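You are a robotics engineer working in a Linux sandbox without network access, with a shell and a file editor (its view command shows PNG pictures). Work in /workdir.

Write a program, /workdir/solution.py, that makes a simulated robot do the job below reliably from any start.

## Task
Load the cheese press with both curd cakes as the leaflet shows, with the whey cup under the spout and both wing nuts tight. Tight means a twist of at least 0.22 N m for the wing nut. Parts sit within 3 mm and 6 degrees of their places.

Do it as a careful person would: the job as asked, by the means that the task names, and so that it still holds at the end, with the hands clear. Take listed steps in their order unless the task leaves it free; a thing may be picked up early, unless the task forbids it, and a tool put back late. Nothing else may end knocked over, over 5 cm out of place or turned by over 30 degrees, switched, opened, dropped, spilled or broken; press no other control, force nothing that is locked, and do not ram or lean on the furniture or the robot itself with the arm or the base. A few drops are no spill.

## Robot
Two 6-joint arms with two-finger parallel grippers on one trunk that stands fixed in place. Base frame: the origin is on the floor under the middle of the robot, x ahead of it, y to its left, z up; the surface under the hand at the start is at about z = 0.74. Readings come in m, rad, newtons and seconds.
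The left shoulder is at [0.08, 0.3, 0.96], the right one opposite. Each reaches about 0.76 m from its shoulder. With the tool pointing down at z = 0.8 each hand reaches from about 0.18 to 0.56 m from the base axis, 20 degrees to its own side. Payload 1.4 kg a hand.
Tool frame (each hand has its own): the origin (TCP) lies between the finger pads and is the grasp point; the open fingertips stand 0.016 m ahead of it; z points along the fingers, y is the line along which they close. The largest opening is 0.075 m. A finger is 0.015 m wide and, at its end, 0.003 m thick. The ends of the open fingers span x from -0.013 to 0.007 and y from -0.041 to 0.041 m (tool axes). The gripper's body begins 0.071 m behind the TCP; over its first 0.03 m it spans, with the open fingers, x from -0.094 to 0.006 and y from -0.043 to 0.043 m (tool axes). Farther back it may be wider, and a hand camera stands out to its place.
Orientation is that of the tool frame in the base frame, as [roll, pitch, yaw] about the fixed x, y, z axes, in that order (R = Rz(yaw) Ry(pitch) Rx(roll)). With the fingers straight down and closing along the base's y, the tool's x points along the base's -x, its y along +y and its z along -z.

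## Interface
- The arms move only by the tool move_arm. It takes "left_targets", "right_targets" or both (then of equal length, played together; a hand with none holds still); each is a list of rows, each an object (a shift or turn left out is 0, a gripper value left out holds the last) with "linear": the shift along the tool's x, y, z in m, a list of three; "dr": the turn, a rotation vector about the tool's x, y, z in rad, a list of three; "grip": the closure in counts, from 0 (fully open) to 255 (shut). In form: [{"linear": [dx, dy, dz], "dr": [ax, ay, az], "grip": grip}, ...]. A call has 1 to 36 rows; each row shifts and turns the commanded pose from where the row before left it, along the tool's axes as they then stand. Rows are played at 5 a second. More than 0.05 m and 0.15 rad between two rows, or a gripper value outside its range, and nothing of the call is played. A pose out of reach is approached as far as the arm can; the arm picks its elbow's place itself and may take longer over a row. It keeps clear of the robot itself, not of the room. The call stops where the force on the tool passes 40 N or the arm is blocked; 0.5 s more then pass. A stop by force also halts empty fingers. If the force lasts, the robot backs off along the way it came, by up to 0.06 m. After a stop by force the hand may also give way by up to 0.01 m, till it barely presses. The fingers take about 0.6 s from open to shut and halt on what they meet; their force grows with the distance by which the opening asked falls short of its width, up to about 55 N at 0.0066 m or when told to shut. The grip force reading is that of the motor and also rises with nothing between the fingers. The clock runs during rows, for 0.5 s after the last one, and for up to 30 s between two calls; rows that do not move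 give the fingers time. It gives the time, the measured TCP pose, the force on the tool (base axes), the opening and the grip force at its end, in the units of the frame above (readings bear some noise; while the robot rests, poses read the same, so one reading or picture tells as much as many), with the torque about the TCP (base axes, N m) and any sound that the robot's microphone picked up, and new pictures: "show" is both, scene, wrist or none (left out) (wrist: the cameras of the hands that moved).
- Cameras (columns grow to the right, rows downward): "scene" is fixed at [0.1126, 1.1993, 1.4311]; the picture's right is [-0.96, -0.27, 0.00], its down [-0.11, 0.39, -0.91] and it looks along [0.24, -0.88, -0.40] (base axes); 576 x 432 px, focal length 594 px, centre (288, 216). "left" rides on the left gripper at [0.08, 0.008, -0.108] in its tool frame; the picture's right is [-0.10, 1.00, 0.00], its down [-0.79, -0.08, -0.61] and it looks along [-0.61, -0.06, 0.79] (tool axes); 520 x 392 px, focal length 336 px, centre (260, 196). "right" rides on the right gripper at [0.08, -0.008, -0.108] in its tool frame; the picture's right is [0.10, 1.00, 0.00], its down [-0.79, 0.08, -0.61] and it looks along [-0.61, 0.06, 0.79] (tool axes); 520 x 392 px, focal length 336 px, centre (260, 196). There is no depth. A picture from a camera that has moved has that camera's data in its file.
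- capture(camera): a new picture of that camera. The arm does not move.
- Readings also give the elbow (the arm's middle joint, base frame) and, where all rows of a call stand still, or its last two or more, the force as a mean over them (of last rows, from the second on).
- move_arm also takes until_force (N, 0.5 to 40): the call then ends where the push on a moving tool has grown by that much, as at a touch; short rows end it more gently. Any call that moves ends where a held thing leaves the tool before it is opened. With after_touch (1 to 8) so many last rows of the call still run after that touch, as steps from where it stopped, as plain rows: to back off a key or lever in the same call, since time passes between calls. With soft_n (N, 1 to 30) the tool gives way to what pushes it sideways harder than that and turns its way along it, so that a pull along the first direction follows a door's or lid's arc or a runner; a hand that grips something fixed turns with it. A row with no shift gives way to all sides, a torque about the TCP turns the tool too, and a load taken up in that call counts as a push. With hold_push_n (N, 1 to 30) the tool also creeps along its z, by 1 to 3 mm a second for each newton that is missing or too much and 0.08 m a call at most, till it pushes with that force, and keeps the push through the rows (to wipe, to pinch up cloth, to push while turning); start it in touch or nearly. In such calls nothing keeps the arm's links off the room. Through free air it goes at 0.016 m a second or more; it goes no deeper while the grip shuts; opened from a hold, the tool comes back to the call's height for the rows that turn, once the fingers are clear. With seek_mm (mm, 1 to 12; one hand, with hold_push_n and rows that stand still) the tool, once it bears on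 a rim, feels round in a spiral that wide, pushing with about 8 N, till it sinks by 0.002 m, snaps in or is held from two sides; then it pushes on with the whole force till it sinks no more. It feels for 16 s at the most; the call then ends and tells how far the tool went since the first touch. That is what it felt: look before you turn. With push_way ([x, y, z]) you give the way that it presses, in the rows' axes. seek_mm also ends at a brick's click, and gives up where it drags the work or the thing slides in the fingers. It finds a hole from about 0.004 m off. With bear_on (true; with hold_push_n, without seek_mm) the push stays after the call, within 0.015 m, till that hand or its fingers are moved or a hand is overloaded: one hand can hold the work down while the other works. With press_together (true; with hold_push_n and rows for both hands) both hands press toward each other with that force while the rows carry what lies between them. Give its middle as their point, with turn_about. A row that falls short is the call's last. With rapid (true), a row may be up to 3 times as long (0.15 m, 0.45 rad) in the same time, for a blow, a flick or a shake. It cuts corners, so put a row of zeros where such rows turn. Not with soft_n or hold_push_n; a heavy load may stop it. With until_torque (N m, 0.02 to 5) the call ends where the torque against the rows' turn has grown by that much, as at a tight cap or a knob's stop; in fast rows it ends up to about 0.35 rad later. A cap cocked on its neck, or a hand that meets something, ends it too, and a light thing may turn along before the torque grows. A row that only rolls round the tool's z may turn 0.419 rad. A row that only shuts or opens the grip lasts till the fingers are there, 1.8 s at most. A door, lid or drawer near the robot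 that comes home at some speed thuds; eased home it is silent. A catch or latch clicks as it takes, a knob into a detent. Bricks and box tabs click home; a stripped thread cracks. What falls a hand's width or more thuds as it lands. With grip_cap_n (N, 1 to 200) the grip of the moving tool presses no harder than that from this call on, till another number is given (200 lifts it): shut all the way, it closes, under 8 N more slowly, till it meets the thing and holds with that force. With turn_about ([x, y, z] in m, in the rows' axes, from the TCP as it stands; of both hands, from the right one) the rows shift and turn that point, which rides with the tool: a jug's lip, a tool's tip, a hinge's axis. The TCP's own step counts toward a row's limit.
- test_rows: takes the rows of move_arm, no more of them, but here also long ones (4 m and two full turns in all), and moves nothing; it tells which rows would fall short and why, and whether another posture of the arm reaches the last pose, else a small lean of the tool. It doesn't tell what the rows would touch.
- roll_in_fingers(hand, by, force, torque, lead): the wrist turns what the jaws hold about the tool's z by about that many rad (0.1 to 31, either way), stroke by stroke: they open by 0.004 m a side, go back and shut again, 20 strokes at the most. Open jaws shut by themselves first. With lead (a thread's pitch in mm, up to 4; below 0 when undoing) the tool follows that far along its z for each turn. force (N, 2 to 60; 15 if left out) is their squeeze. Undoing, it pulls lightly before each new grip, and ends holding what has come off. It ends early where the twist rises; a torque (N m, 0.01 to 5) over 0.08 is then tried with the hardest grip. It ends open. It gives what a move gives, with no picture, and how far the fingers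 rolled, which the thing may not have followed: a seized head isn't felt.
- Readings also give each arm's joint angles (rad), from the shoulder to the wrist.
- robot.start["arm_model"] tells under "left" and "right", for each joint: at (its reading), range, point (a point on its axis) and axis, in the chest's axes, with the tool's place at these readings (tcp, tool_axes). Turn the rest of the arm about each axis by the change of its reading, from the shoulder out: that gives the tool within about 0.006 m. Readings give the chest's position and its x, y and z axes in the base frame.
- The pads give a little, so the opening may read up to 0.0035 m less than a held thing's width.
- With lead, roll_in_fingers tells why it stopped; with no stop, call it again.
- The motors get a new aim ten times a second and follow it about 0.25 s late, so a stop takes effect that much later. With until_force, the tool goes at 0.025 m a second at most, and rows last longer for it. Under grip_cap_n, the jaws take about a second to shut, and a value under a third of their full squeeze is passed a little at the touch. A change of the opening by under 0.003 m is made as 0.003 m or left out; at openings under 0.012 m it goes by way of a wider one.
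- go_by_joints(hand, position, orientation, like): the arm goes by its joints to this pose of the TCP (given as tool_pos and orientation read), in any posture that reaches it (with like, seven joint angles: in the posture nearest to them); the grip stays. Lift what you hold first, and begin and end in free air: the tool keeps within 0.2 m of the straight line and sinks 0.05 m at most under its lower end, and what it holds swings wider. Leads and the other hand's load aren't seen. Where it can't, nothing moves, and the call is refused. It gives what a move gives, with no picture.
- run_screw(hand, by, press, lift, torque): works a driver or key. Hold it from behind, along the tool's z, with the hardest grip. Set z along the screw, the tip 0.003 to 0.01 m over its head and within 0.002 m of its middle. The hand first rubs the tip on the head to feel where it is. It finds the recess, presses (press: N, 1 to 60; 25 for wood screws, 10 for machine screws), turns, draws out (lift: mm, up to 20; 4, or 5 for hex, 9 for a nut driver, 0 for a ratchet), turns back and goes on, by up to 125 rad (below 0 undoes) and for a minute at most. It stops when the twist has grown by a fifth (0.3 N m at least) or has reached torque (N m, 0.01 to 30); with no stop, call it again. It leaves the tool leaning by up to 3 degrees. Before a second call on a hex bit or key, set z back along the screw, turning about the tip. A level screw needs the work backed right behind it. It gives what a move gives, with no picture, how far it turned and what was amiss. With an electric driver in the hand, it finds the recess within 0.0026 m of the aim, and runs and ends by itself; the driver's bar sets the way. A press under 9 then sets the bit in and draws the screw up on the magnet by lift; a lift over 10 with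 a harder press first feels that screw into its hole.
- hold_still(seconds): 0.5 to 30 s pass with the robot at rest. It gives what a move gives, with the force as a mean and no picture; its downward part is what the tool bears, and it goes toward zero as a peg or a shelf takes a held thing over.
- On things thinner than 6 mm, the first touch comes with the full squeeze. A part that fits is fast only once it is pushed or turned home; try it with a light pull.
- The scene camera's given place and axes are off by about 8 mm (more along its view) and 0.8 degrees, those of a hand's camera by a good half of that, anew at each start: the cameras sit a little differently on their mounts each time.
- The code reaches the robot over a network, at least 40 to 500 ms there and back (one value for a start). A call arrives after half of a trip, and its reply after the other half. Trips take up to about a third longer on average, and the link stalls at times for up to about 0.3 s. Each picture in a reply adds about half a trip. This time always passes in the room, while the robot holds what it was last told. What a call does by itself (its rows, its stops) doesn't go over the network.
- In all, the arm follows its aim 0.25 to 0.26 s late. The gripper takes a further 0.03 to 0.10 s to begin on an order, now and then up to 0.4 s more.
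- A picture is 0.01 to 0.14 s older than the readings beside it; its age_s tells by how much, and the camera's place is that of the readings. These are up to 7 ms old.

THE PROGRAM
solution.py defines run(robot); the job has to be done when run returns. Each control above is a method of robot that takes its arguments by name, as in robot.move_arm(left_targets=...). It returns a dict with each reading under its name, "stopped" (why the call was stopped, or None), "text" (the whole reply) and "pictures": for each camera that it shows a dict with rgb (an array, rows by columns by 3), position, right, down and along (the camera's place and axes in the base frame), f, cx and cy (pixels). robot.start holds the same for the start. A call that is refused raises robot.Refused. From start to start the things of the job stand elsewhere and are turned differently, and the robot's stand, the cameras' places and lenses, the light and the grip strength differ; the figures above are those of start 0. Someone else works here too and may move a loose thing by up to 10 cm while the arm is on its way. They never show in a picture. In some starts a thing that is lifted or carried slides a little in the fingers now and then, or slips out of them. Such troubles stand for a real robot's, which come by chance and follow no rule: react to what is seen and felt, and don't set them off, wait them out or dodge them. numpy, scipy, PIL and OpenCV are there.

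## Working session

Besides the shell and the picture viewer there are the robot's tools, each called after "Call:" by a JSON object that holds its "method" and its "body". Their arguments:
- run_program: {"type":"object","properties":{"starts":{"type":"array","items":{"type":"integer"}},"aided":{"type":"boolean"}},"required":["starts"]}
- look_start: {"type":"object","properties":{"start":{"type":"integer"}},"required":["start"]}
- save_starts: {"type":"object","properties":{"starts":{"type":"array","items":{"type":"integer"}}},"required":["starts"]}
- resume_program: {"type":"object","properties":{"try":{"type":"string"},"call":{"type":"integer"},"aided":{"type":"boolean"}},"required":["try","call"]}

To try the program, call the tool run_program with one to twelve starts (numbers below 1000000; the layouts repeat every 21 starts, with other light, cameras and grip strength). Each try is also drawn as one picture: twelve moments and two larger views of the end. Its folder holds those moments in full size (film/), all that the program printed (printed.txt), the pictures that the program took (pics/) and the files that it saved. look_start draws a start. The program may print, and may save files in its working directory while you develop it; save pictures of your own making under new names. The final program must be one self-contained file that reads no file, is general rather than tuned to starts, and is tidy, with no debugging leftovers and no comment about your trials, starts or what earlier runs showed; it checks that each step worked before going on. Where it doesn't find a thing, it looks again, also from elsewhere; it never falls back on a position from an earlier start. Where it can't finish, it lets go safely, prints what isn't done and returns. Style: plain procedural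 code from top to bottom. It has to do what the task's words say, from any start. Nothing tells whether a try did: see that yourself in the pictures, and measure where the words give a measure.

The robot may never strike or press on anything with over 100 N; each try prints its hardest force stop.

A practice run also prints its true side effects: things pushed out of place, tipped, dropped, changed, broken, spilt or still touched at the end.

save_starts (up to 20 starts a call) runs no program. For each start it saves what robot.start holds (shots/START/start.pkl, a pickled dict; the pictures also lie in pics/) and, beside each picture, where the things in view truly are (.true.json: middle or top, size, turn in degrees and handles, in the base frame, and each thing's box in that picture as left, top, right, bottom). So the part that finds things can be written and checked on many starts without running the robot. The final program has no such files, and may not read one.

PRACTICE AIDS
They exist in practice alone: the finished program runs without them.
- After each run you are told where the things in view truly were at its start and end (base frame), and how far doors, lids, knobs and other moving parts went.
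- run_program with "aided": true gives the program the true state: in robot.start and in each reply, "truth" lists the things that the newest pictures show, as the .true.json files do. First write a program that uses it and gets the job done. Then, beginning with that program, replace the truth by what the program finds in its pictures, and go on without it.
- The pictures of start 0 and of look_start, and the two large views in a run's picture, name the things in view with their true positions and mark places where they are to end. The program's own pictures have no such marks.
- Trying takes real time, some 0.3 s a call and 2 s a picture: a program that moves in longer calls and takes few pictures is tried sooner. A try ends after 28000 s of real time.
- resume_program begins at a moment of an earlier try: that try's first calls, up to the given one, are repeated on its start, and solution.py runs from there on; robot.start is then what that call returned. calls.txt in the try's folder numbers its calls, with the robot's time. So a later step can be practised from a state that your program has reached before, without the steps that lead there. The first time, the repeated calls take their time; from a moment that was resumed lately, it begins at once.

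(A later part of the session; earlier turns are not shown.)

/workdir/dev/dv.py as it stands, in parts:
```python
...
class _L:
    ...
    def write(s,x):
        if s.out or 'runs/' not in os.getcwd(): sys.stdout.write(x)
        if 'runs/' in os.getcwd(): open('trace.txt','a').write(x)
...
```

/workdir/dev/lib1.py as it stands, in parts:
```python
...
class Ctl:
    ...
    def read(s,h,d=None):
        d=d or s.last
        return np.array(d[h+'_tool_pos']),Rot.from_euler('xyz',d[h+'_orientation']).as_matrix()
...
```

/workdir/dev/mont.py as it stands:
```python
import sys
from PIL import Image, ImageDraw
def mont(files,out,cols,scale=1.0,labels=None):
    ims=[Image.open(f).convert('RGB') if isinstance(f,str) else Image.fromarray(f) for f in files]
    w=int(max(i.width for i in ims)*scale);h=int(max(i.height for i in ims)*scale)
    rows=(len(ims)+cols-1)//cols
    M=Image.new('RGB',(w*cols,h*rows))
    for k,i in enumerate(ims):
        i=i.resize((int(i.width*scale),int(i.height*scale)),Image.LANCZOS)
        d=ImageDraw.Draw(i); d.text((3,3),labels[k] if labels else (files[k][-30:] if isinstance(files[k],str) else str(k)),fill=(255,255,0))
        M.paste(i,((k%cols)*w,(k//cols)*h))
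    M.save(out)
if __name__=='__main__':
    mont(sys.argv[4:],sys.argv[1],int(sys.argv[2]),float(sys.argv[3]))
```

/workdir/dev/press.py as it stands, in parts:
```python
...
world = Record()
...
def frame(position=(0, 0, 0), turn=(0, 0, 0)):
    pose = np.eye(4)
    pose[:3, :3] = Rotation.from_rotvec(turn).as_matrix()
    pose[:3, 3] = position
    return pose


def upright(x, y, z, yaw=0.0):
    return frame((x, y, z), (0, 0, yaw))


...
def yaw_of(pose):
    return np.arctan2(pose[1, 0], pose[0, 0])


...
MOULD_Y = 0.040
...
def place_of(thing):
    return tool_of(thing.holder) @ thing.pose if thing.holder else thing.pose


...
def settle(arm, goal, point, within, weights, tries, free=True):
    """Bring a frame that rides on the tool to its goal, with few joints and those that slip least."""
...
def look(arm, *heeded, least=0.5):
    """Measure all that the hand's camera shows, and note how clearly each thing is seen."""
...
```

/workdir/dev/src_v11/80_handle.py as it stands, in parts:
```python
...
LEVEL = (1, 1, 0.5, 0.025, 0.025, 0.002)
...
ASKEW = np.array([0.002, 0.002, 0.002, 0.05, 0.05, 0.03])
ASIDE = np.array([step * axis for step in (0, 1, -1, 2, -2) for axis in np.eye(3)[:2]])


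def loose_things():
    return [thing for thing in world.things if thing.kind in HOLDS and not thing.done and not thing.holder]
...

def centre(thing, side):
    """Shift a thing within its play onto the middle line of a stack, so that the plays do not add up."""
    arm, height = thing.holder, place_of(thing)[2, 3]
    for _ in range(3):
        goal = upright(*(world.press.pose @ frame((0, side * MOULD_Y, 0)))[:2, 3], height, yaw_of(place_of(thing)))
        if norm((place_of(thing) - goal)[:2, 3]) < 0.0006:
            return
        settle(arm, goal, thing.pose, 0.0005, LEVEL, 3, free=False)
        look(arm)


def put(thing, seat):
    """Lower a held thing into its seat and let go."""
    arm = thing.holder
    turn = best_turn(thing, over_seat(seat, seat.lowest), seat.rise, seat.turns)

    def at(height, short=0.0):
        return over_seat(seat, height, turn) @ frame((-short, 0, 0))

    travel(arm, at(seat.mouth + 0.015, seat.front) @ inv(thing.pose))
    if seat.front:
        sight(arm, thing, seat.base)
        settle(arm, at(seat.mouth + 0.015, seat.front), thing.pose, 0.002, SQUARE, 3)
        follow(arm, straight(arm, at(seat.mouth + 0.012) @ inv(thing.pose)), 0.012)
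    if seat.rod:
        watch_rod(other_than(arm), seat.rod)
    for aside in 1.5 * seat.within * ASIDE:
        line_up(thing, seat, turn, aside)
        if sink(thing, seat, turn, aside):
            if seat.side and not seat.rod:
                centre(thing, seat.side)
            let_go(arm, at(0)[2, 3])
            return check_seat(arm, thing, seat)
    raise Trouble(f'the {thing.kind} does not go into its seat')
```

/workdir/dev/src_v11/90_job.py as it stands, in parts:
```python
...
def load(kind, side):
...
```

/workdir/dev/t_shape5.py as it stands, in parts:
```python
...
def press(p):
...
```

View /workdir/dev/m.png

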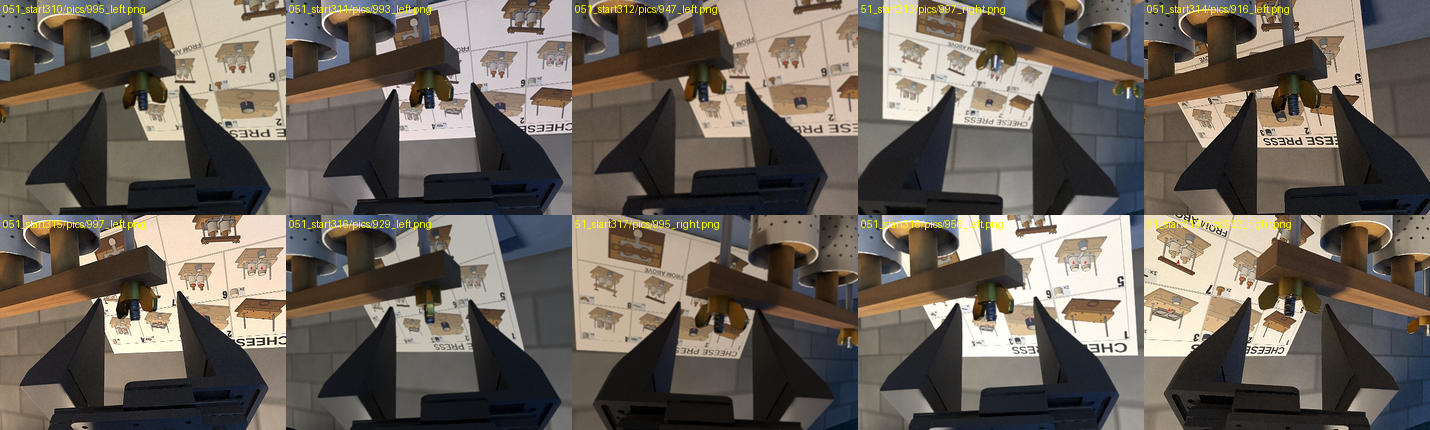

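View /workdir/runs/051_start319/film.png

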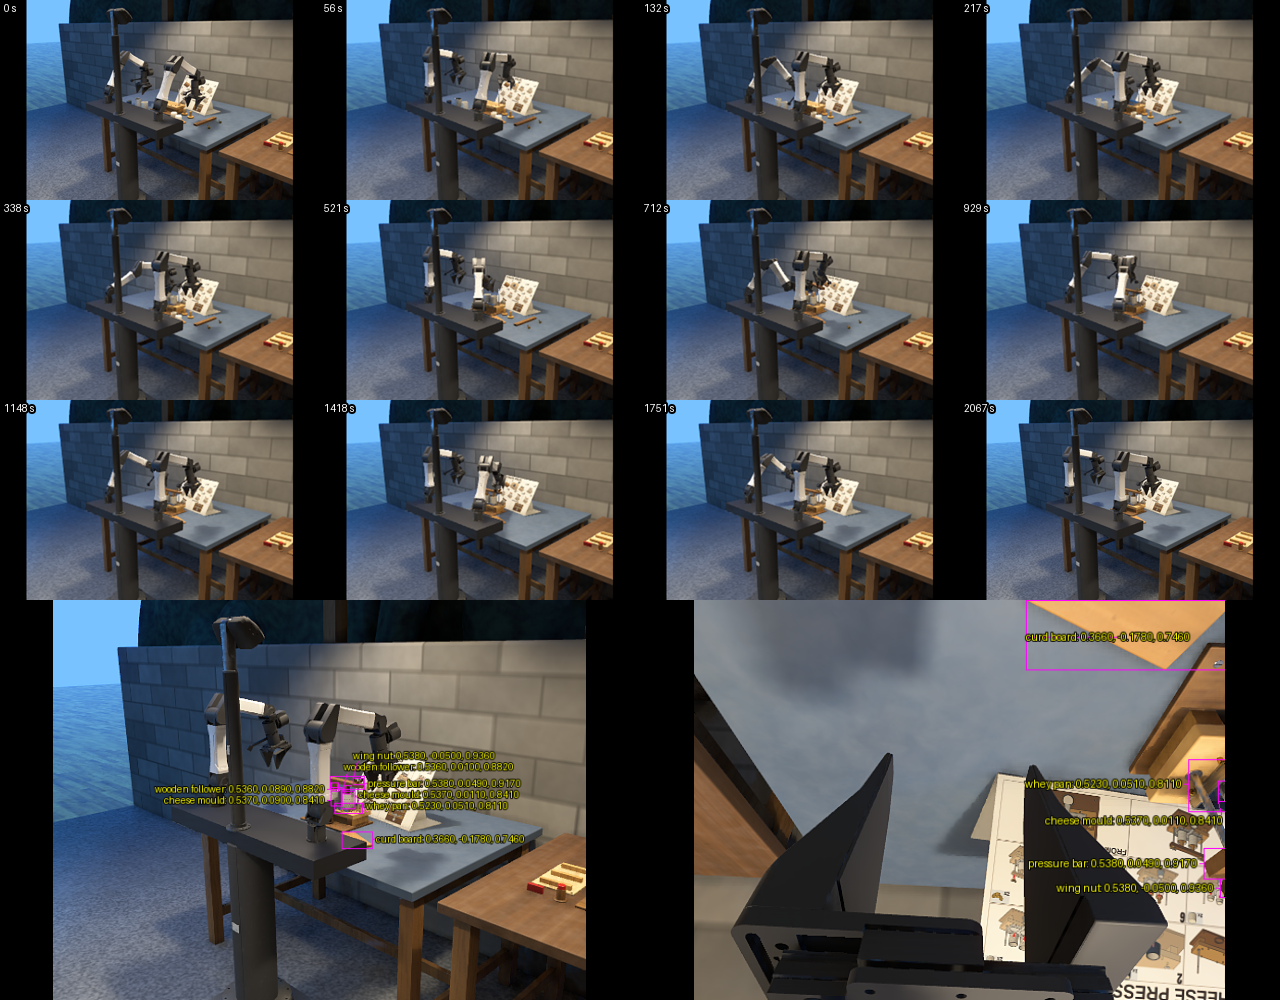

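```bash
cd /workdir; cmp solution.py dev/press.py && echo same; cat > dev/t_cupview.py <<'EOF'
import sys,glob,json,os,numpy as np
d,px,py=sys.argv[1],float(sys.argv[2]),float(sys.argv[3])
fs=sorted(glob.glob(d+'/pics/*.png'),key=lambda f:int(os.path.basename(f).split('_')[0]))
print(len(fs),fs[-1]); print(open(fs[-1][:-4]+'.json').read()[:600])
EOF
python3 dev/t_cupview.py runs/051_start319 0.449 0.05; ls runs/050_start*/ | head -20; grep -h "CENTRED" runs/050_start*/trace.txt | head -12
```

```text
same
229 runs/051_start319/pics/963_right.png
{"position": [0.4374, -0.1078, 0.9639], "right": [-0.4803, 0.8764, -0.0352], "down": [0.096, 0.0924, 0.9911], "along": [0.8718, 0.4727, -0.1285], "f": 335.6, "cx": 260.0, "cy": 196.0, "age_s": 0.023}
runs/050_start109/:
calls.txt
ck_00.pkl
ck_01.pkl
ck_02.pkl
ck_03.pkl
ck_04.pkl
ck_05.pkl
ck_06.pkl
ck_07.pkl
ck_08.pkl
film
film.png
log.pkl
ov
pics
printed.txt
solution.py
trace.txt

[81 t=153 w=207]  CENTRED cup [-86.4  -0.8  11.1] 12 calls cup est [450.5  58.  773.1] yaw 32.0 tilt 0.3 | true [447.  50. 774.] yaw -62.0 tilt 1
[119 t=218 w=284]  CENTRED pan [ 0.5 -0.3 64.2] 8 calls pan est [522.   59.7 812.9] yaw 1.4 tilt 0.2 | true [524.  49. 812.] yaw -90.0 tilt 0
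[164 t=291 w=371]  CENTRED mould [ -0.1 -40.2  67.2] 8 calls mould est [538.2  20.2 842.1] yaw -9.0 tilt 0.3 | true [537.  10. 841.] yaw -101.0 tilt 0
[206 t=363 w=462]  CENTRED mould [ 0.3 39.9 66.7] 7 calls mould est [537.5 100.  841.6] yaw -105.9 tilt 0.6 | true [538.  91. 842.] yaw -161.0 tilt 1
[243 t=430 w=541]  CENTRED cake [ -0.2  40.4 108.4] 0 calls cake est [536.7 100.4 870.8] yaw -36.1 tilt 0.3 | true [537.  91. 870.] yaw -146.0 tilt 0
[269 t=479 w=597]  CENTRED cake [ -0.2 -40.3 108.9] 0 calls cake est [538.2  19.7 871.2] yaw -79.4 tilt 0.2 | true [536.  10. 870.] yaw 170.0 tilt 1
[304 t=538 w=675]  CENTRED follower [  0.2  40.2 116. ] 4 calls follower est [537.1 100.1 882.8] yaw -16.8 tilt 0.5 | true [537.  90. 882.] yaw -88.0 tilt 1
[343 t=599 w=765]  CENTRED follower [ -0.1 -39.3 117.5] 10 calls follower est [538.1  20.4 884.3] yaw 29.6 tilt 0.6 | true [537.  11. 884.] yaw -55.0 tilt 0
[82 t=164 w=219]  CENTRED cup [-87.6  -0.9  11.3] 12 calls cup est [446.3  -1.7 773.3] yaw 10.4 tilt 0.4 | true [447.  -1. 773.] yaw -96.0 tilt 1
[121 t=232 w=300]  CENTRED pan [ 0.4 -0.1 63.4] 0 calls pan est [518.   -1.4 812.1] yaw 0.0 tilt 0.1 | true [524.   0. 811.] yaw -90.0 tilt 0
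[176 t=325 w=425]  CENTRED mould [  0.7 -40.5  68.4] 12 calls mould est [534.3 -41.8 843.4] yaw -101.2 tilt 0.2 | true [537. -39. 843.] yaw 164.0 tilt 1
[209 t=384 w=499]  CENTRED mould [ 0.1 39.5 68.3] 12 calls mould est [534.5  38.5 843.2] yaw 50.2 tilt 0.6 | true [537.  40. 842.] yaw -64.0 tilt 0
```

```bash
cd /workdir; cat > dev/t_cupview.py <<'EOF'
import sys,glob,json,os,numpy as np
d,px,py=sys.argv[1],float(sys.argv[2]),float(sys.argv[3])
fs=sorted(glob.glob(d+'/pics/*.png'),key=lambda f:int(os.path.basename(f).split('_')[0]))
out=[]
for f in fs:
    c=json.load(open(f[:-4]+'.json'));v=np.array([px,py,0.785])-c['position']
    z=v@c['along']
    if z<0.05: continue
    u,w=c['f']*(v@c['right'])/z+c['cx'],c['f']*(v@c['down'])/z+c['cy']
    if 30<u<490 and 20<w<250: out.append(f)
print(' '.join(out[-3:]+out[2:5]))
EOF
F=$(python3 dev/t_cupview.py runs/051_start319 0.449 0.05); echo $F; python3 dev/mont.py dev/m.png 3 0.9 $F
for d in runs/050_start*; do echo $d; grep -h "CENTRED" $d/trace.txt | sed 's/.*CENTRED//' | cut -c1-150; done
```

```text
runs/051_start319/pics/443_right.png runs/051_start319/pics/446_right.png runs/051_start319/pics/450_right.png runs/051_start319/pics/010_left.png runs/051_start319/pics/012_left.png runs/051_start319/pics/017_left.png
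runs/050_start109
 cup [-86.4  -0.8  11.1] 12 calls cup est [450.5  58.  773.1] yaw 32.0 tilt 0.3 | true [447.  50. 774.] yaw -62.0 tilt 1
 pan [ 0.5 -0.3 64.2] 8 calls pan est [522.   59.7 812.9] yaw 1.4 tilt 0.2 | true [524.  49. 812.] yaw -90.0 tilt 0
 mould [ -0.1 -40.2  67.2] 8 calls mould est [538.2  20.2 842.1] yaw -9.0 tilt 0.3 | true [537.  10. 841.] yaw -101.0 tilt 0
 mould [ 0.3 39.9 66.7] 7 calls mould est [537.5 100.  841.6] yaw -105.9 tilt 0.6 | true [538.  91. 842.] yaw -161.0 tilt 1
 cake [ -0.2  40.4 108.4] 0 calls cake est [536.7 100.4 870.8] yaw -36.1 tilt 0.3 | true [537.  91. 870.] yaw -146.0 tilt 0
 cake [ -0.2 -40.3 108.9] 0 calls cake est [538.2  19.7 871.2] yaw -79.4 tilt 0.2 | true [536.  10. 870.] yaw 170.0 tilt 1
 follower [  0.2  40.2 116. ] 4 calls follower est [537.1 100.1 882.8] yaw -16.8 tilt 0.5 | true [537.  90. 882.] yaw -88.0 tilt 1
 follower [ -0.1 -39.3 117.5] 10 calls follower est [538.1  20.4 884.3] yaw 29.6 tilt 0.6 | true [537.  11. 884.] yaw -55.0 tilt 0
runs/050_start201
 cup [-87.6  -0.9  11.3] 12 calls cup est [446.3  -1.7 773.3] yaw 10.4 tilt 0.4 | true [447.  -1. 773.] yaw -96.0 tilt 1
 pan [ 0.4 -0.1 63.4] 0 calls pan est [518.   -1.4 812.1] yaw 0.0 tilt 0.1 | true [524.   0. 811.] yaw -90.0 tilt 0
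 mould [  0.7 -40.5  68.4] 12 calls mould est [534.3 -41.8 843.4] yaw -101.2 tilt 0.2 | true [537. -39. 843.] yaw 164.0 tilt 1
 mould [ 0.1 39.5 68.3] 12 calls mould est [534.5  38.5 843.2] yaw 50.2 tilt 0.6 | true [537.  40. 842.] yaw -64.0 tilt 0
 cake [ -0.1  39.6 111.7] 4 calls cake est [534.1  38.1 874.1] yaw 69.0 tilt 0.5 | true [538.  40. 873.] yaw 12.0 tilt 1
 cake [  0.  -39.9 115.2] 2 calls cake est [533.9 -41.3 877.5] yaw -101.2 tilt 0.6 | true [537. -40. 876.] yaw -157.0 tilt 1
 follower [ -0.5  39.8 118. ] 4 calls follower est [533.3  38.1 884.8] yaw 10.8 tilt 0.4 | true [537.  40. 884.] yaw -95.0 tilt 1
 follower [  0.4 -39.9 118.1] 2 calls follower est [534.3 -41.5 884.8] yaw -79.5 tilt 0.3 | true [537. -39. 885.] yaw 177.0 tilt 1
runs/050_start204
 cup [-88.3  -0.1  11.1] 14 calls cup est [437.   -2.9 773.1] yaw 9.0 tilt 0.3 | true [448.   0. 772.] yaw -107.0 tilt 0
 pan [-0.4  0.1 63.5] 0 calls pan est [507.8  -4.9 812.2] yaw -0.4 tilt 0.2 | true [523.   0. 811.] yaw -90.0 tilt 0
 mould [ -0.  -40.4  66.8] 4 calls mould est [524.4 -44.9 841.6] yaw -111.2 tilt 0.3 | true [537. -39. 841.] yaw 134.0 tilt 0
 mould [-0.4 40.4 66.8] 12 calls mould est [524.4  35.8 841.6] yaw -60.7 tilt 0.3 | true [536.  39. 841.] yaw 179.0 tilt 0
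 cake [  0.1  40.3 113.5] 4 calls cake est [525.1  35.4 875.8] yaw -50.8 tilt 0.5 | true [538.  40. 875.] yaw -145.0 tilt 1
 cake [ -0.1 -39.4 115.6] 3 calls cake est [524.1 -44.5 877.8] yaw -80.2 tilt 0.6 | true [538. -40. 878.] yaw -177.0 tilt 1
 follower [  0.3  40.1 118.2] 6 calls follower est [525.1  35.2 885. ] yaw -12.0 tilt 0.3 | true [538.  40. 885.] yaw -78.0 tilt 1
 follower [  0.2 -39.6 118.3] 4 calls follower est [524.3 -44.5 885. ] yaw -60.2 tilt 0.2 | true [538. -40. 885.] yaw -112.0 tilt 0
runs/050_start302
 cup [-88.5  -2.   10.7] 12 calls cup est [447.5   3.7 772.7] yaw 30.1 tilt 0.9 | true [447.  -1. 772.] yaw -73.0 tilt 0
 pan [-0.4 -0.3 64.2] 3 calls pan est [520.7   5.1 812.8] yaw 0.5 tilt 0.3 | true [524.  -1. 811.] yaw -90.0 tilt 0
 mould [ -0.3 -40.4  67.6] 4 calls mould est [537.  -35.3 842.6] yaw -89.3 tilt 0.3 | true [537. -40. 842.] yaw 165.0 tilt 1
 mould [ 1.6 38.8 69.2] 12 calls mould est [538.2  44.4 844.1] yaw -58.8 tilt 0.3 | true [537.  39. 843.] yaw -165.0 tilt 0
 cake [ -0.6  39.9 105.8] 12 calls cake est [535.9  45.6 868.2] yaw 82.0 tilt 0.2 | true [537.  40. 867.] yaw 18.0 tilt 0
 cake [  0.6 -39.6 118.2] 12 calls cake est [537.3 -34.7 880.5] yaw -89.2 tilt 1.1 | true [539. -40. 880.] yaw -156.0 tilt 2
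 follower [  0.2  39.7 116. ] 0 calls follower est [536.6  45.1 882.8] yaw 61.0 tilt 0.1 | true [538.  40. 882.] yaw -17.0 tilt 0
 follower [ -0.1 -39.5 116.7] 4 calls follower est [537.  -34.4 883.5] yaw 30.6 tilt 0.4 | true [537. -39. 883.] yaw -57.0 tilt 0
runs/050_start304
 cup [-89.   -0.1  10.9] 12 calls cup est [444.8  52.3 772.9] yaw 20.3 tilt 0.5 | true [449.  50. 772.] yaw -36.0 tilt 1
 pan [ 0.5  0.1 63.3] 0 calls pan est [518.2  52.7 812.1] yaw 0.4 tilt 0.1 | true [524.  50. 811.] yaw -90.0 tilt 0
 mould [  1.6 -40.3  68.3] 12 calls mould est [535.3  12.3 843.3] yaw -80.4 tilt 0.5 | true [539.  10. 842.] yaw 172.0 tilt 1
 mould [ 0.4 38.8 66.4] 12 calls mould est [534.2  91.6 841.3] yaw -133.8 tilt 0.6 | true [538.  91. 841.] yaw 136.0 tilt 1
 cake [  0.2  39.5 111. ] 4 calls cake est [533.7  92.4 873.4] yaw -33.5 tilt 0.7 | true [538.  89. 873.] yaw -119.0 tilt 1
 cake [  0.1 -39.9 109.5] 6 calls cake est [534.1  13.  872. ] yaw -90.3 tilt 0.5 | true [539.  11. 871.] yaw -177.0 tilt 1
 follower [  0.3  40.3 117.4] 8 calls follower est [533.7  93.4 884.3] yaw 36.6 tilt 0.5 | true [537.  90. 884.] yaw -33.0 tilt 1
 follower [ -0.5 -40.1 116.2] 0 calls follower est [533.5  12.7 883.2] yaw -10.1 tilt 0.1 | true [537.  10. 882.] yaw -72.0 tilt 1
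runs/050_start306
 cup [-88.9  -0.   11.2] 11 calls cup est [445.4   0.1 773.2] yaw 10.1 tilt 0.4 | true [449.   0. 772.] yaw -96.0 tilt 1
 pan [-0.1 -0.1 65.1] 7 calls pan est [518.    0.3 814. ] yaw 0.0 tilt 0.5 | true [523.   0. 813.] yaw -90.0 tilt 1
 mould [ -0.  -40.3  67.4] 10 calls mould est [534.2 -40.6 842.4] yaw -101.0 tilt 0.3 | true [537. -38. 842.] yaw 164.0 tilt 0
 mould [ 1.3 40.1 67. ] 12 calls mould est [535.8  40.5 842. ] yaw 28.9 tilt 0.5 | true [536.  40. 841.] yaw -83.0 tilt 1
 cake [ -0.2  39.9 111.2] 10 calls cake est [533.9  40.1 873.7] yaw 81.5 tilt 0.4 | true [538.  42. 873.] yaw 25.0 tilt 1
 cake [  0.2 -39.6 111.6] 4 calls cake est [534.4 -39.8 874. ] yaw -100.2 tilt 0.2 | true [536. -38. 874.] yaw -156.0 tilt 1
 follower [ -0.4  39.6 116.6] 8 calls follower est [534.   39.6 883.4] yaw 9.6 tilt 0.2 | true [537.  41. 883.] yaw -93.0 tilt 1
 follower [ -0.4 -40.4 119.5] 8 calls follower est [534.  -40.6 886.3] yaw -80.1 tilt 0.4 | true [536. -40. 886.] yaw 175.0 tilt 1
runs/050_start309
 cup [-88.4  -1.   11.1] 12 calls cup est [438.2  -4.2 773.1] yaw 9.3 tilt 0.2 | true [448.  -1. 772.] yaw -107.0 tilt 1
 pan [ 3.3 -1.2 70. ] 12 calls pan est [513.5  -5.3 817.9] yaw -0.9 tilt 3.1 | true [525.  -1. 817.] yaw -90.0 tilt 3
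 mould [  1.4 -41.   67.8] 12 calls mould est [527.6 -45.2 842.6] yaw -90.1 tilt 0.5 | true [538. -41. 842.] yaw 144.0 tilt 0
 mould [ 0.8 39.2 67.9] 12 calls mould est [527.6  35.3 842.7] yaw 49.8 tilt 0.6 | true [538.  39. 842.] yaw -67.0 tilt 1
 cake [  0.5  40.5 112.3] 12 calls cake est [527.1  36.3 874.5] yaw -49.3 tilt 0.1 | true [539.  41. 873.] yaw -146.0 tilt 1
 cake [ -0.7 -40.6 113.1] 12 calls cake est [525.1 -45.  875.3] yaw -91.4 tilt 0.6 | true [537. -41. 875.] yaw 174.0 tilt 1
 follower [  0.3  40.5 117. ] 8 calls follower est [526.9  36.5 883.7] yaw -20.6 tilt 0.2 | true [538.  40. 883.] yaw -86.0 tilt 1
 follower [ -0.2 -40.3 121.4] 3 calls follower est [526.1 -44.  888.1] yaw 31.7 tilt 0.5 | true [538. -40. 887.] yaw -81.0 tilt 1
runs/050_start46
 cup [-88.6   0.3  10.4] 12 calls cup est [448.7  59.  772.3] yaw 31.3 tilt 0.4 | true [448.  51. 773.] yaw -58.0 tilt 1
 pan [ 0.2  0.  63.4] 12 calls pan est [522.1  60.1 812.1] yaw 1.2 tilt 0.3 | true [522.  50. 811.] yaw -90.0 tilt 0
 mould [  0.3 -40.6  66.7] 12 calls mould est [538.9  19.5 841.5] yaw 1.3 tilt 0.2 | true [537.  11. 841.] yaw -90.0 tilt 0
 mould [-0.1 39.8 67.1] 8 calls mould est [537.2  99.6 841.9] yaw -105.9 tilt 0.5 | true [538.  91. 841.] yaw -162.0 tilt 1
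 cake [ -0.8  39.4 111. ] 12 calls cake est [536.5  98.9 873.3] yaw -34.6 tilt 0.0 | true [536.  90. 873.] yaw -146.0 tilt 0
 cake [ -0.4 -40.1 111. ] 0 calls cake est [538.1  19.4 873.2] yaw -77.7 tilt 0.2 | true [536.  10. 873.] yaw 172.0 tilt 1
 follower [  0.3  40.  117.2] 0 calls follower est [537.3  99.3 883.9] yaw -16.3 tilt 0.4 | true [537.  88. 885.] yaw -88.0 tilt 1
 follower [ -0.  -39.9 117.8] 6 calls follower est [538.7  19.3 884.5] yaw 42.2 tilt 0.3 | true [538.  10. 885.] yaw -40.0 tilt 0
```

View /workdir/dev/m.png

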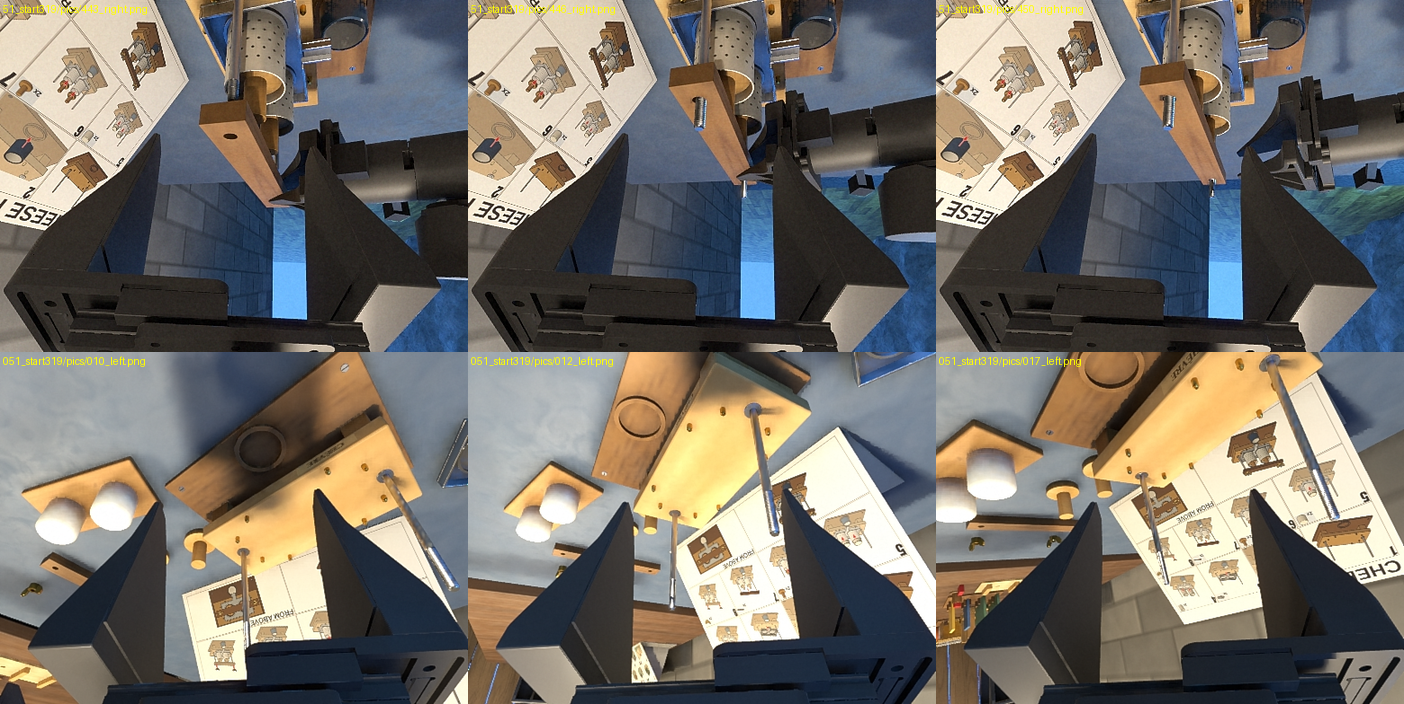

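```bash
cd /workdir; cat > /tmp/tw.py <<'EOF'
p='dev/src/80_handle.py'
s=open(p).read()
s=s.replace('''for axis in np.eye(3)[:2]])

''','''for axis in np.eye(3)[:2]])
SEEN_BEHIND = 0.0008

''',1)
a=s.index('def centre(thing, side):')
b=s.index('def put(thing, seat):')
new='''def centre(thing, side):
    """Shift a thing within its play onto the middle line of a stack, so that the plays do not add up.
    The aim allows for the cameras seeing a held thing a little behind its true place."""
    arm, height = thing.holder, place_of(thing)[2, 3]
    for _ in range(3):
        middle = world.press.pose @ frame((SEEN_BEHIND, side * MOULD_Y, 0))
        goal = upright(*middle[:2, 3], height, yaw_of(place_of(thing)))
        if norm((place_of(thing) - goal)[:2, 3]) < 0.0006:
            return
        settle(arm, goal, thing.pose, 0.0005, LEVEL, 3, free=False)
        look(arm)


'''
s=s[:a]+new+s[b:]
open(p,'w').write(s)
EOF
python3 /tmp/tw.py; sh dev/build.sh; diff dev/press.py dev/cand_051.py; cp dev/press.py solution.py; cp dev/press.py dev/cand_052.py; cd dev; timeout 300 python3 t_smoke.py 039_start46 02 42 | tail -2
```

```text
1676d1675
< SEEN_BEHIND = 0.0008
1899,1900c1898
<     """Shift a thing within its play onto the middle line of a stack, so that the plays do not add up.
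<     The aim allows for the cameras seeing a held thing a little behind its true place."""
---
>     """Shift a thing within its play onto the middle line of a stack, so that the plays do not add up."""
1903,1904c1901
<         middle = world.press.pose @ frame((SEEN_BEHIND, side * MOULD_Y, 0))
<         goal = upright(*middle[:2, 3], height, yaw_of(place_of(thing)))
---
>         goal = upright(*(world.press.pose @ frame((0, side * MOULD_Y, 0)))[:2, 3], height, yaw_of(place_of(thing)))
[138 t=259 w=7]  LANDED mould [  4.4 -42.5  65.9] mould est [542.7  17.9 840.8] yaw -8.9 tilt 0.4 | true [540.  10. 841.] yaw -100.0 tilt 0
diverged at 141: move_arm vs capture
```

Call:
{"method": "run_program", "body": {"starts": [320,321,322,323,324,325,326,327,328,329]}}

```text
start 320: the program ran to its end; ended at 2430 s after 1042 calls; force stops 0; side effects: none; picture: runs/052_start320/film.png
truly, at the start (base frame, m): whey pan middle [0.58, 0.27, 0.749], turned -79.0 degrees; cheese mould middle [0.309, 0.22, 0.775], turned -68.0 degrees; curd cake middle [0.356, -0.139, 0.774], turned -100.0 degrees; wooden follower middle [0.64, -0.225, 0.767], turned -91.0 degrees; cheese mould middle [0.449, 0.226, 0.775], turned -83.0 degrees; curd cake middle [0.342, -0.222, 0.774], turned -100.0 degrees; wooden follower middle [0.555, -0.256, 0.767], turned -93.0 degrees; pressure bar middle [0.523, -0.386, 0.748], turned -9.0 degrees; whey cup middle [0.491, 0.428, 0.762], turned -84.0 degrees; wing nut middle [0.345, -0.328, 0.751], turned -119.0 degrees; wing nut middle [0.58, -0.499, 0.751], turned -81.0 degrees; curd board middle [0.349, -0.181, 0.746], turned -100.0 degrees; press leaflet middle [0.786, 0.131, 0.873], turned -96.0 degrees
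truly, at the end (base frame, m): whey pan middle [0.524, 0.0, 0.811], turned -90.0 degrees; cheese mould middle [0.539, 0.039, 0.841], turned 5.0 degrees; wooden follower middle [0.538, -0.041, 0.882], turned -100.0 degrees; cheese mould middle [0.539, -0.04, 0.841], turned -72.0 degrees; wooden follower middle [0.538, 0.039, 0.882], turned -33.0 degrees; pressure bar middle [0.537, -0.001, 0.917], turned 90.0 degrees; whey cup middle [0.449, 0.0, 0.772], turned -66.0 degrees; wing nut middle [0.538, 0.1, 0.935], turned 81.0 degrees; wing nut middle [0.538, -0.1, 0.936], turned -59.0 degrees; curd board middle [0.349, -0.181, 0.746], turned -100.0 degrees
The press is loaded and both nuts are tight.

start 321: the program ran to its end; ended at 1980 s after 933 calls; force stops 0; side effects: none; picture: runs/052_start321/film.png
truly, at the start (base frame, m): whey pan middle [0.56, 0.283, 0.749], turned -95.0 degrees; cheese mould middle [0.346, 0.212, 0.775], turned -117.0 degrees; curd cake middle [0.397, -0.203, 0.774], turned -115.0 degrees; wooden follower middle [0.644, -0.198, 0.767], turned -120.0 degrees; cheese mould middle [0.439, 0.256, 0.775], turned -105.0 degrees; curd cake middle [0.362, -0.279, 0.774], turned -115.0 degrees; wooden follower middle [0.533, -0.206, 0.767], turned -120.0 degrees; pressure bar middle [0.439, -0.399, 0.748], turned 6.0 degrees; whey cup middle [0.421, 0.445, 0.762], turned -98.0 degrees; wing nut middle [0.458, -0.504, 0.751], turned -111.0 degrees; wing nut middle [0.531, -0.498, 0.751], turned -70.0 degrees; curd board middle [0.38, -0.241, 0.746], turned -115.0 degrees
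truly, at the end (base frame, m): whey pan middle [0.522, 0.001, 0.811], turned -90.0 degrees; cheese mould middle [0.537, 0.04, 0.841], turned -47.0 degrees; wooden follower middle [0.538, -0.039, 0.882], turned -121.0 degrees; cheese mould middle [0.537, -0.039, 0.841], turned -86.0 degrees; wooden follower middle [0.537, 0.04, 0.882], turned -119.0 degrees; pressure bar middle [0.538, -0.001, 0.917], turned 90.0 degrees; whey cup middle [0.448, 0.0, 0.773], turned -69.0 degrees; wing nut middle [0.538, -0.1, 0.936], turned -93.0 degrees; wing nut middle [0.538, 0.1, 0.936], turned -69.0 degrees; curd board middle [0.38, -0.241, 0.746], turned -115.0 degrees
The press is loaded and both nuts are tight.

start 322: the program ran to its end; ended at 1919 s after 892 calls; force stops 0; side effects: none; picture: runs/052_start322/film.png
truly, at the start (base frame, m): whey pan middle [0.645, 0.305, 0.749], turned -120.0 degrees; cheese mould middle [0.412, 0.312, 0.775], turned -79.0 degrees; curd cake middle [0.43, -0.22, 0.774], turned -92.0 degrees; wooden follower middle [0.53, -0.198, 0.767], turned -64.0 degrees; cheese mould middle [0.485, 0.172, 0.775], turned -87.0 degrees; curd cake middle [0.427, -0.304, 0.774], turned -92.0 degrees; wooden follower middle [0.64, -0.328, 0.767], turned -111.0 degrees; pressure bar middle [0.561, -0.4, 0.748], turned 3.0 degrees; whey cup middle [0.353, 0.41, 0.762], turned -93.0 degrees; wing nut middle [0.437, -0.48, 0.751], turned -101.0 degrees; wing nut middle [0.502, -0.493, 0.751], turned -124.0 degrees; curd board middle [0.428, -0.262, 0.746], turned -92.0 degrees; press leaflet middle [0.742, -0.06, 0.873], turned -96.0 degrees
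truly, at the end (base frame, m): whey pan middle [0.524, 0.001, 0.811], turned -90.0 degrees; cheese mould middle [0.538, -0.04, 0.841], turned -78.0 degrees; wooden follower middle [0.538, 0.04, 0.882], turned -75.0 degrees; cheese mould middle [0.539, 0.041, 0.841], turned -27.0 degrees; wooden follower middle [0.537, -0.041, 0.882], turned -91.0 degrees; pressure bar middle [0.537, -0.001, 0.917], turned 90.0 degrees; whey cup middle [0.447, -0.001, 0.772], turned -52.0 degrees; wing nut middle [0.538, 0.1, 0.936], turned 147.0 degrees; wing nut middle [0.538, -0.1, 0.936], turned -60.0 degrees; curd board middle [0.428, -0.262, 0.746], turned -92.0 degrees
The press is loaded and both nuts are tight.

start 323: the program ran to its end; ended at 1922 s after 928 calls; force stops 0; side effects: none; picture: runs/052_start323/film.png
truly, at the start (base frame, m): whey pan middle [0.555, 0.26, 0.749], turned -91.0 degrees; cheese mould middle [0.319, 0.3, 0.775], turned -105.0 degrees; curd cake middle [0.339, -0.204, 0.774], turned -66.0 degrees; wooden follower middle [0.486, -0.227, 0.767], turned -88.0 degrees; cheese mould middle [0.427, 0.21, 0.775], turned -106.0 degrees; curd cake middle [0.373, -0.281, 0.774], turned -66.0 degrees; wooden follower middle [0.559, -0.322, 0.767], turned -78.0 degrees; pressure bar middle [0.627, -0.396, 0.748], turned -1.0 degrees; whey cup middle [0.494, 0.391, 0.762], turned -106.0 degrees; wing nut middle [0.424, -0.45, 0.751], turned -86.0 degrees; wing nut middle [0.458, -0.378, 0.751], turned -120.0 degrees; curd board middle [0.356, -0.243, 0.746], turned -66.0 degrees; entrance block middle [0.435, -0.945, 0.752], turned 0.0 degrees; press leaflet middle [0.75, 0.022, 0.873], turned -88.0 degrees
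truly, at the end (base frame, m): whey pan middle [0.523, 0.001, 0.811], turned -90.0 degrees; cheese mould middle [0.538, 0.04, 0.841], turned -164.0 degrees; wooden follower middle [0.538, -0.04, 0.882], turned -58.0 degrees; cheese mould middle [0.538, -0.039, 0.841], turned 163.0 degrees; wooden follower middle [0.538, 0.04, 0.882], turned -17.0 degrees; pressure bar middle [0.537, -0.001, 0.917], turned 90.0 degrees; wing nut middle [0.538, -0.1, 0.936], turned -60.0 degrees; wing nut middle [0.538, 0.1, 0.935], turned 115.0 degrees; curd board middle [0.356, -0.243, 0.746], turned -66.0 degrees
The press is loaded and both nuts are tight.

start 324: the program ran to its end; ended at 2237 s after 1033 calls; force stops 0; side effects: none; picture: runs/052_start324/film.png
truly, at the start (base frame, m): whey pan middle [0.682, 0.249, 0.749], turned -66.0 degrees; cheese mould middle [0.36, 0.337, 0.775], turned -109.0 degrees; curd cake middle [0.369, -0.15, 0.774], turned -87.0 degrees; wooden follower middle [0.509, -0.231, 0.767], turned -100.0 degrees; cheese mould middle [0.461, 0.227, 0.775], turned -85.0 degrees; curd cake middle [0.373, -0.234, 0.774], turned -87.0 degrees; wooden follower middle [0.571, -0.316, 0.767], turned -81.0 degrees; pressure bar middle [0.478, -0.397, 0.748], turned 8.0 degrees; whey cup middle [0.423, 0.435, 0.762], turned -123.0 degrees; wing nut middle [0.389, -0.501, 0.751], turned -114.0 degrees; wing nut middle [0.637, -0.39, 0.751], turned -96.0 degrees; curd board middle [0.371, -0.192, 0.746], turned -87.0 degrees; press leaflet middle [0.733, -0.09, 0.873], turned -85.0 degrees
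truly, at the end (base frame, m): whey pan middle [0.523, -0.001, 0.811], turned -90.0 degrees; cheese mould middle [0.538, 0.039, 0.841], turned 104.0 degrees; wooden follower middle [0.537, -0.041, 0.882], turned -68.0 degrees; cheese mould middle [0.538, -0.041, 0.841], turned -169.0 degrees; wooden follower middle [0.537, 0.039, 0.882], turned -18.0 degrees; pressure bar middle [0.537, 0.0, 0.917], turned 90.0 degrees; whey cup middle [0.448, -0.001, 0.772], turned -93.0 degrees; wing nut middle [0.538, 0.1, 0.936], turned 111.0 degrees; wing nut middle [0.538, -0.1, 0.936], turned -60.0 degrees; curd board middle [0.371, -0.192, 0.746], turned -87.0 degrees
The press is loaded and both nuts are tight.

start 325: the program ran to its end; ended at 2282 s after 980 calls; force stops 0; side effects: none; picture: runs/052_start325/film.png
truly, at the start (base frame, m): whey pan middle [0.55, 0.274, 0.749], turned -92.0 degrees; cheese mould middle [0.382, 0.366, 0.775], turned -90.0 degrees; curd cake middle [0.381, -0.161, 0.774], turned -88.0 degrees; wooden follower middle [0.671, -0.125, 0.767], turned -62.0 degrees; cheese mould middle [0.424, 0.232, 0.775], turned -107.0 degrees; curd cake middle [0.385, -0.245, 0.774], turned -88.0 degrees; wooden follower middle [0.682, -0.261, 0.767], turned -70.0 degrees; pressure bar middle [0.573, -0.34, 0.748], turned -6.0 degrees; whey cup middle [0.363, 0.503, 0.762], turned -58.0 degrees; wing nut middle [0.46, -0.417, 0.751], turned -116.0 degrees; wing nut middle [0.415, -0.37, 0.751], turned -95.0 degrees; curd board middle [0.383, -0.203, 0.746], turned -88.0 degrees; press leaflet middle [0.772, 0.158, 0.873], turned -85.0 degrees
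truly, at the end (base frame, m): whey pan middle [0.524, 0.05, 0.811], turned -90.0 degrees; cheese mould middle [0.538, 0.01, 0.841], turned 161.0 degrees; wooden follower middle [0.538, 0.009, 0.882], turned -72.0 degrees; cheese mould middle [0.54, 0.09, 0.841], turned -135.0 degrees; wooden follower middle [0.539, 0.089, 0.882], turned -29.0 degrees; pressure bar middle [0.537, 0.05, 0.917], turned 90.0 degrees; whey cup middle [0.449, 0.05, 0.772], turned -70.0 degrees; wing nut middle [0.538, -0.05, 0.936], turned -58.0 degrees; wing nut middle [0.538, 0.15, 0.935], turned 91.0 degrees; curd board middle [0.383, -0.203, 0.746], turned -88.0 degrees
Mishap: the cup is not where it was.
Mishap: the left arm stopped in row 8 (left hand): the held thing left the tool; the commanded pose is now the measured one.
The press is loaded and both nuts are tight.

start 326: the program ran to its end; ended at 1917 s after 919 calls; force stops 0; side effects: none; picture: runs/052_start326/film.png
truly, at the start (base frame, m): whey pan middle [0.574, 0.299, 0.749], turned -98.0 degrees; cheese mould middle [0.325, 0.207, 0.775], turned -101.0 degrees; curd cake middle [0.36, -0.122, 0.774], turned -72.0 degrees; wooden follower middle [0.622, -0.152, 0.767], turned -124.0 degrees; cheese mould middle [0.421, 0.257, 0.775], turned -77.0 degrees; curd cake middle [0.385, -0.202, 0.774], turned -72.0 degrees; wooden follower middle [0.525, -0.268, 0.767], turned -64.0 degrees; pressure bar middle [0.479, -0.384, 0.748], turned -5.0 degrees; whey cup middle [0.406, 0.395, 0.762], turned -98.0 degrees; wing nut middle [0.425, -0.47, 0.751], turned -75.0 degrees; wing nut middle [0.48, -0.482, 0.751], turned -114.0 degrees; curd board middle [0.373, -0.162, 0.746], turned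 -72.0 degrees
truly, at the end (base frame, m): whey pan middle [0.523, 0.0, 0.811], turned -89.0 degrees; cheese mould middle [0.538, 0.04, 0.841], turned -34.0 degrees; wooden follower middle [0.538, -0.04, 0.882], turned 175.0 degrees; cheese mould middle [0.539, -0.04, 0.841], turned -69.0 degrees; wooden follower middle [0.537, 0.04, 0.882], turned -71.0 degrees; pressure bar middle [0.538, -0.001, 0.917], turned 90.0 degrees; whey cup middle [0.448, 0.0, 0.772], turned -56.0 degrees; wing nut middle [0.538, -0.1, 0.936], turned -92.0 degrees; wing nut middle [0.538, 0.1, 0.936], turned -69.0 degrees; curd board middle [0.373, -0.162, 0.746], turned -72.0 degrees
Mishap: the right arm stopped in row 7 (right hand): the held thing left the tool; the commanded pose is now the measured one.
The press is loaded and both nuts are tight.

start 327: the program ran to its end; ended at 1945 s after 927 calls; force stops 0; side effects: none; picture: runs/052_start327/film.png
truly, at the start (base frame, m): whey pan middle [0.592, 0.277, 0.749], turned -73.0 degrees; cheese mould middle [0.35, 0.266, 0.775], turned -94.0 degrees; curd cake middle [0.335, -0.125, 0.774], turned -58.0 degrees; wooden follower middle [0.538, -0.162, 0.767], turned -104.0 degrees; cheese mould middle [0.446, 0.267, 0.775], turned -114.0 degrees; curd cake middle [0.381, -0.196, 0.774], turned -58.0 degrees; wooden follower middle [0.547, -0.267, 0.767], turned -104.0 degrees; pressure bar middle [0.591, -0.398, 0.748], turned 0.0 degrees; whey cup middle [0.529, 0.465, 0.762], turned -106.0 degrees; wing nut middle [0.419, -0.484, 0.751], turned -65.0 degrees; wing nut middle [0.469, -0.472, 0.751], turned -107.0 degrees; curd board middle [0.358, -0.16, 0.746], turned -58.0 degrees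; press leaflet middle [0.736, -0.125, 0.873], turned -99.0 degrees
truly, at the end (base frame, m): whey pan middle [0.522, 0.0, 0.811], turned -90.0 degrees; cheese mould middle [0.538, -0.04, 0.841], turned 172.0 degrees; wooden follower middle [0.537, -0.04, 0.882], turned 173.0 degrees; cheese mould middle [0.537, 0.04, 0.841], turned -63.0 degrees; wooden follower middle [0.536, 0.04, 0.882], turned -94.0 degrees; pressure bar middle [0.537, -0.001, 0.917], turned 90.0 degrees; wing nut middle [0.538, -0.1, 0.936], turned -59.0 degrees; wing nut middle [0.538, 0.1, 0.936], turned 113.0 degrees; curd board middle [0.358, -0.16, 0.746], turned -58.0 degrees
The press is loaded and both nuts are tight.

start 328: the program ran to its end; ended at 1867 s after 886 calls; force stops 0; side effects: none; picture: runs/052_start328/film.png
truly, at the start (base frame, m): whey pan middle [0.656, 0.293, 0.749], turned -103.0 degrees; cheese mould middle [0.352, 0.222, 0.775], turned -67.0 degrees; curd cake middle [0.377, -0.18, 0.774], turned -113.0 degrees; wooden follower middle [0.543, -0.188, 0.767], turned -103.0 degrees; cheese mould middle [0.487, 0.24, 0.775], turned -62.0 degrees; curd cake middle [0.345, -0.257, 0.774], turned -113.0 degrees; wooden follower middle [0.601, -0.285, 0.767], turned -63.0 degrees; pressure bar middle [0.51, -0.392, 0.748], turned -8.0 degrees; whey cup middle [0.515, 0.479, 0.762], turned -89.0 degrees; wing nut middle [0.368, -0.5, 0.751], turned -106.0 degrees; wing nut middle [0.543, -0.482, 0.751], turned -53.0 degrees; curd board middle [0.361, -0.219, 0.746], turned -113.0 degrees; press leaflet middle [0.764, -0.045, 0.873], turned -86.0 degrees
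truly, at the end (base frame, m): whey pan middle [0.523, 0.0, 0.811], turned -90.0 degrees; cheese mould middle [0.537, 0.039, 0.841], turned 2.0 degrees; wooden follower middle [0.537, -0.04, 0.882], turned -154.0 degrees; cheese mould middle [0.538, -0.041, 0.841], turned -61.0 degrees; wooden follower middle [0.538, 0.04, 0.882], turned -5.0 degrees; pressure bar middle [0.538, -0.001, 0.917], turned 90.0 degrees; whey cup middle [0.448, -0.001, 0.772], turned -79.0 degrees; wing nut middle [0.538, 0.1, 0.935], turned 85.0 degrees; wing nut middle [0.538, -0.1, 0.936], turned -59.0 degrees; curd board middle [0.361, -0.219, 0.746], turned -113.0 degrees
The press is loaded and both nuts are tight.

start 329: the program ran to its end; ended at 2029 s after 989 calls; force stops 0; side effects: none; picture: runs/052_start329/film.png
truly, at the start (base frame, m): whey pan middle [0.63, 0.269, 0.749], turned -71.0 degrees; cheese mould middle [0.49, 0.312, 0.775], turned -107.0 degrees; curd cake middle [0.42, -0.209, 0.774], turned -80.0 degrees; wooden follower middle [0.677, -0.227, 0.767], turned -97.0 degrees; cheese mould middle [0.475, 0.188, 0.775], turned -98.0 degrees; curd cake middle [0.434, -0.292, 0.774], turned -80.0 degrees; wooden follower middle [0.543, -0.3, 0.767], turned -84.0 degrees; pressure bar middle [0.57, -0.392, 0.748], turned 5.0 degrees; whey cup middle [0.459, 0.396, 0.762], turned -71.0 degrees; wing nut middle [0.367, -0.471, 0.751], turned -54.0 degrees; wing nut middle [0.465, -0.469, 0.751], turned -52.0 degrees; curd board middle [0.427, -0.25, 0.746], turned -80.0 degrees
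truly, at the end (base frame, m): whey pan middle [0.573, 0.0, 0.811], turned -89.0 degrees; cheese mould middle [0.589, -0.04, 0.841], turned -109.0 degrees; wooden follower middle [0.587, 0.04, 0.882], turned -70.0 degrees; cheese mould middle [0.587, 0.041, 0.841], turned -52.0 degrees; wooden follower middle [0.589, -0.04, 0.882], turned -48.0 degrees; pressure bar middle [0.588, -0.001, 0.917], turned 90.0 degrees; whey cup middle [0.498, -0.001, 0.772], turned -40.0 degrees; wing nut middle [0.588, 0.1, 0.936], turned -64.0 degrees; wing nut middle [0.588, -0.1, 0.936], turned -95.0 degrees; curd board middle [0.427, -0.25, 0.746], turned -80.0 degrees
The press is loaded and both nuts are tight.
```

```bash
cd /workdir; cmp solution.py dev/cand_052.py && cmp solution.py runs/052_start329/solution.py && echo same
A=$(python3 dev/t_cupview.py runs/052_start323 0.449 0.0 | cut -d' ' -f1-3); B=$(python3 dev/t_cupview.py runs/052_start327 0.449 0.0 | cut -d' ' -f1-3); echo $A $B; python3 dev/mont.py dev/m.png 3 0.9 $A $B
L=$(for d in runs/052_start32*; do ls $d/pics/*.png | sort -V | tail -1; done); python3 dev/mont.py dev/m2.png 5 0.55 $L
for s in 325 326; do echo == $s; grep -n -i -B2 -A3 "left the tool\|thud" runs/052_start$s/calls.txt | cut -c1-220 | head -30; done; head -5 runs/052_start325/calls.txt | cut -c1-200; grep -il "thud\|crack" runs/052_start32*/calls.txt
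```

```text
same
runs/052_start323/pics/497_right.png runs/052_start323/pics/501_right.png runs/052_start323/pics/563_left.png runs/052_start327/pics/430_right.png runs/052_start327/pics/434_right.png runs/052_start327/pics/500_left.png
== 325
== 326
1 0.2 s capture
2 3.2 s move_arm
3 3.5 s capture
4 6.6 s move_arm
5 10.4 s move_arm
```

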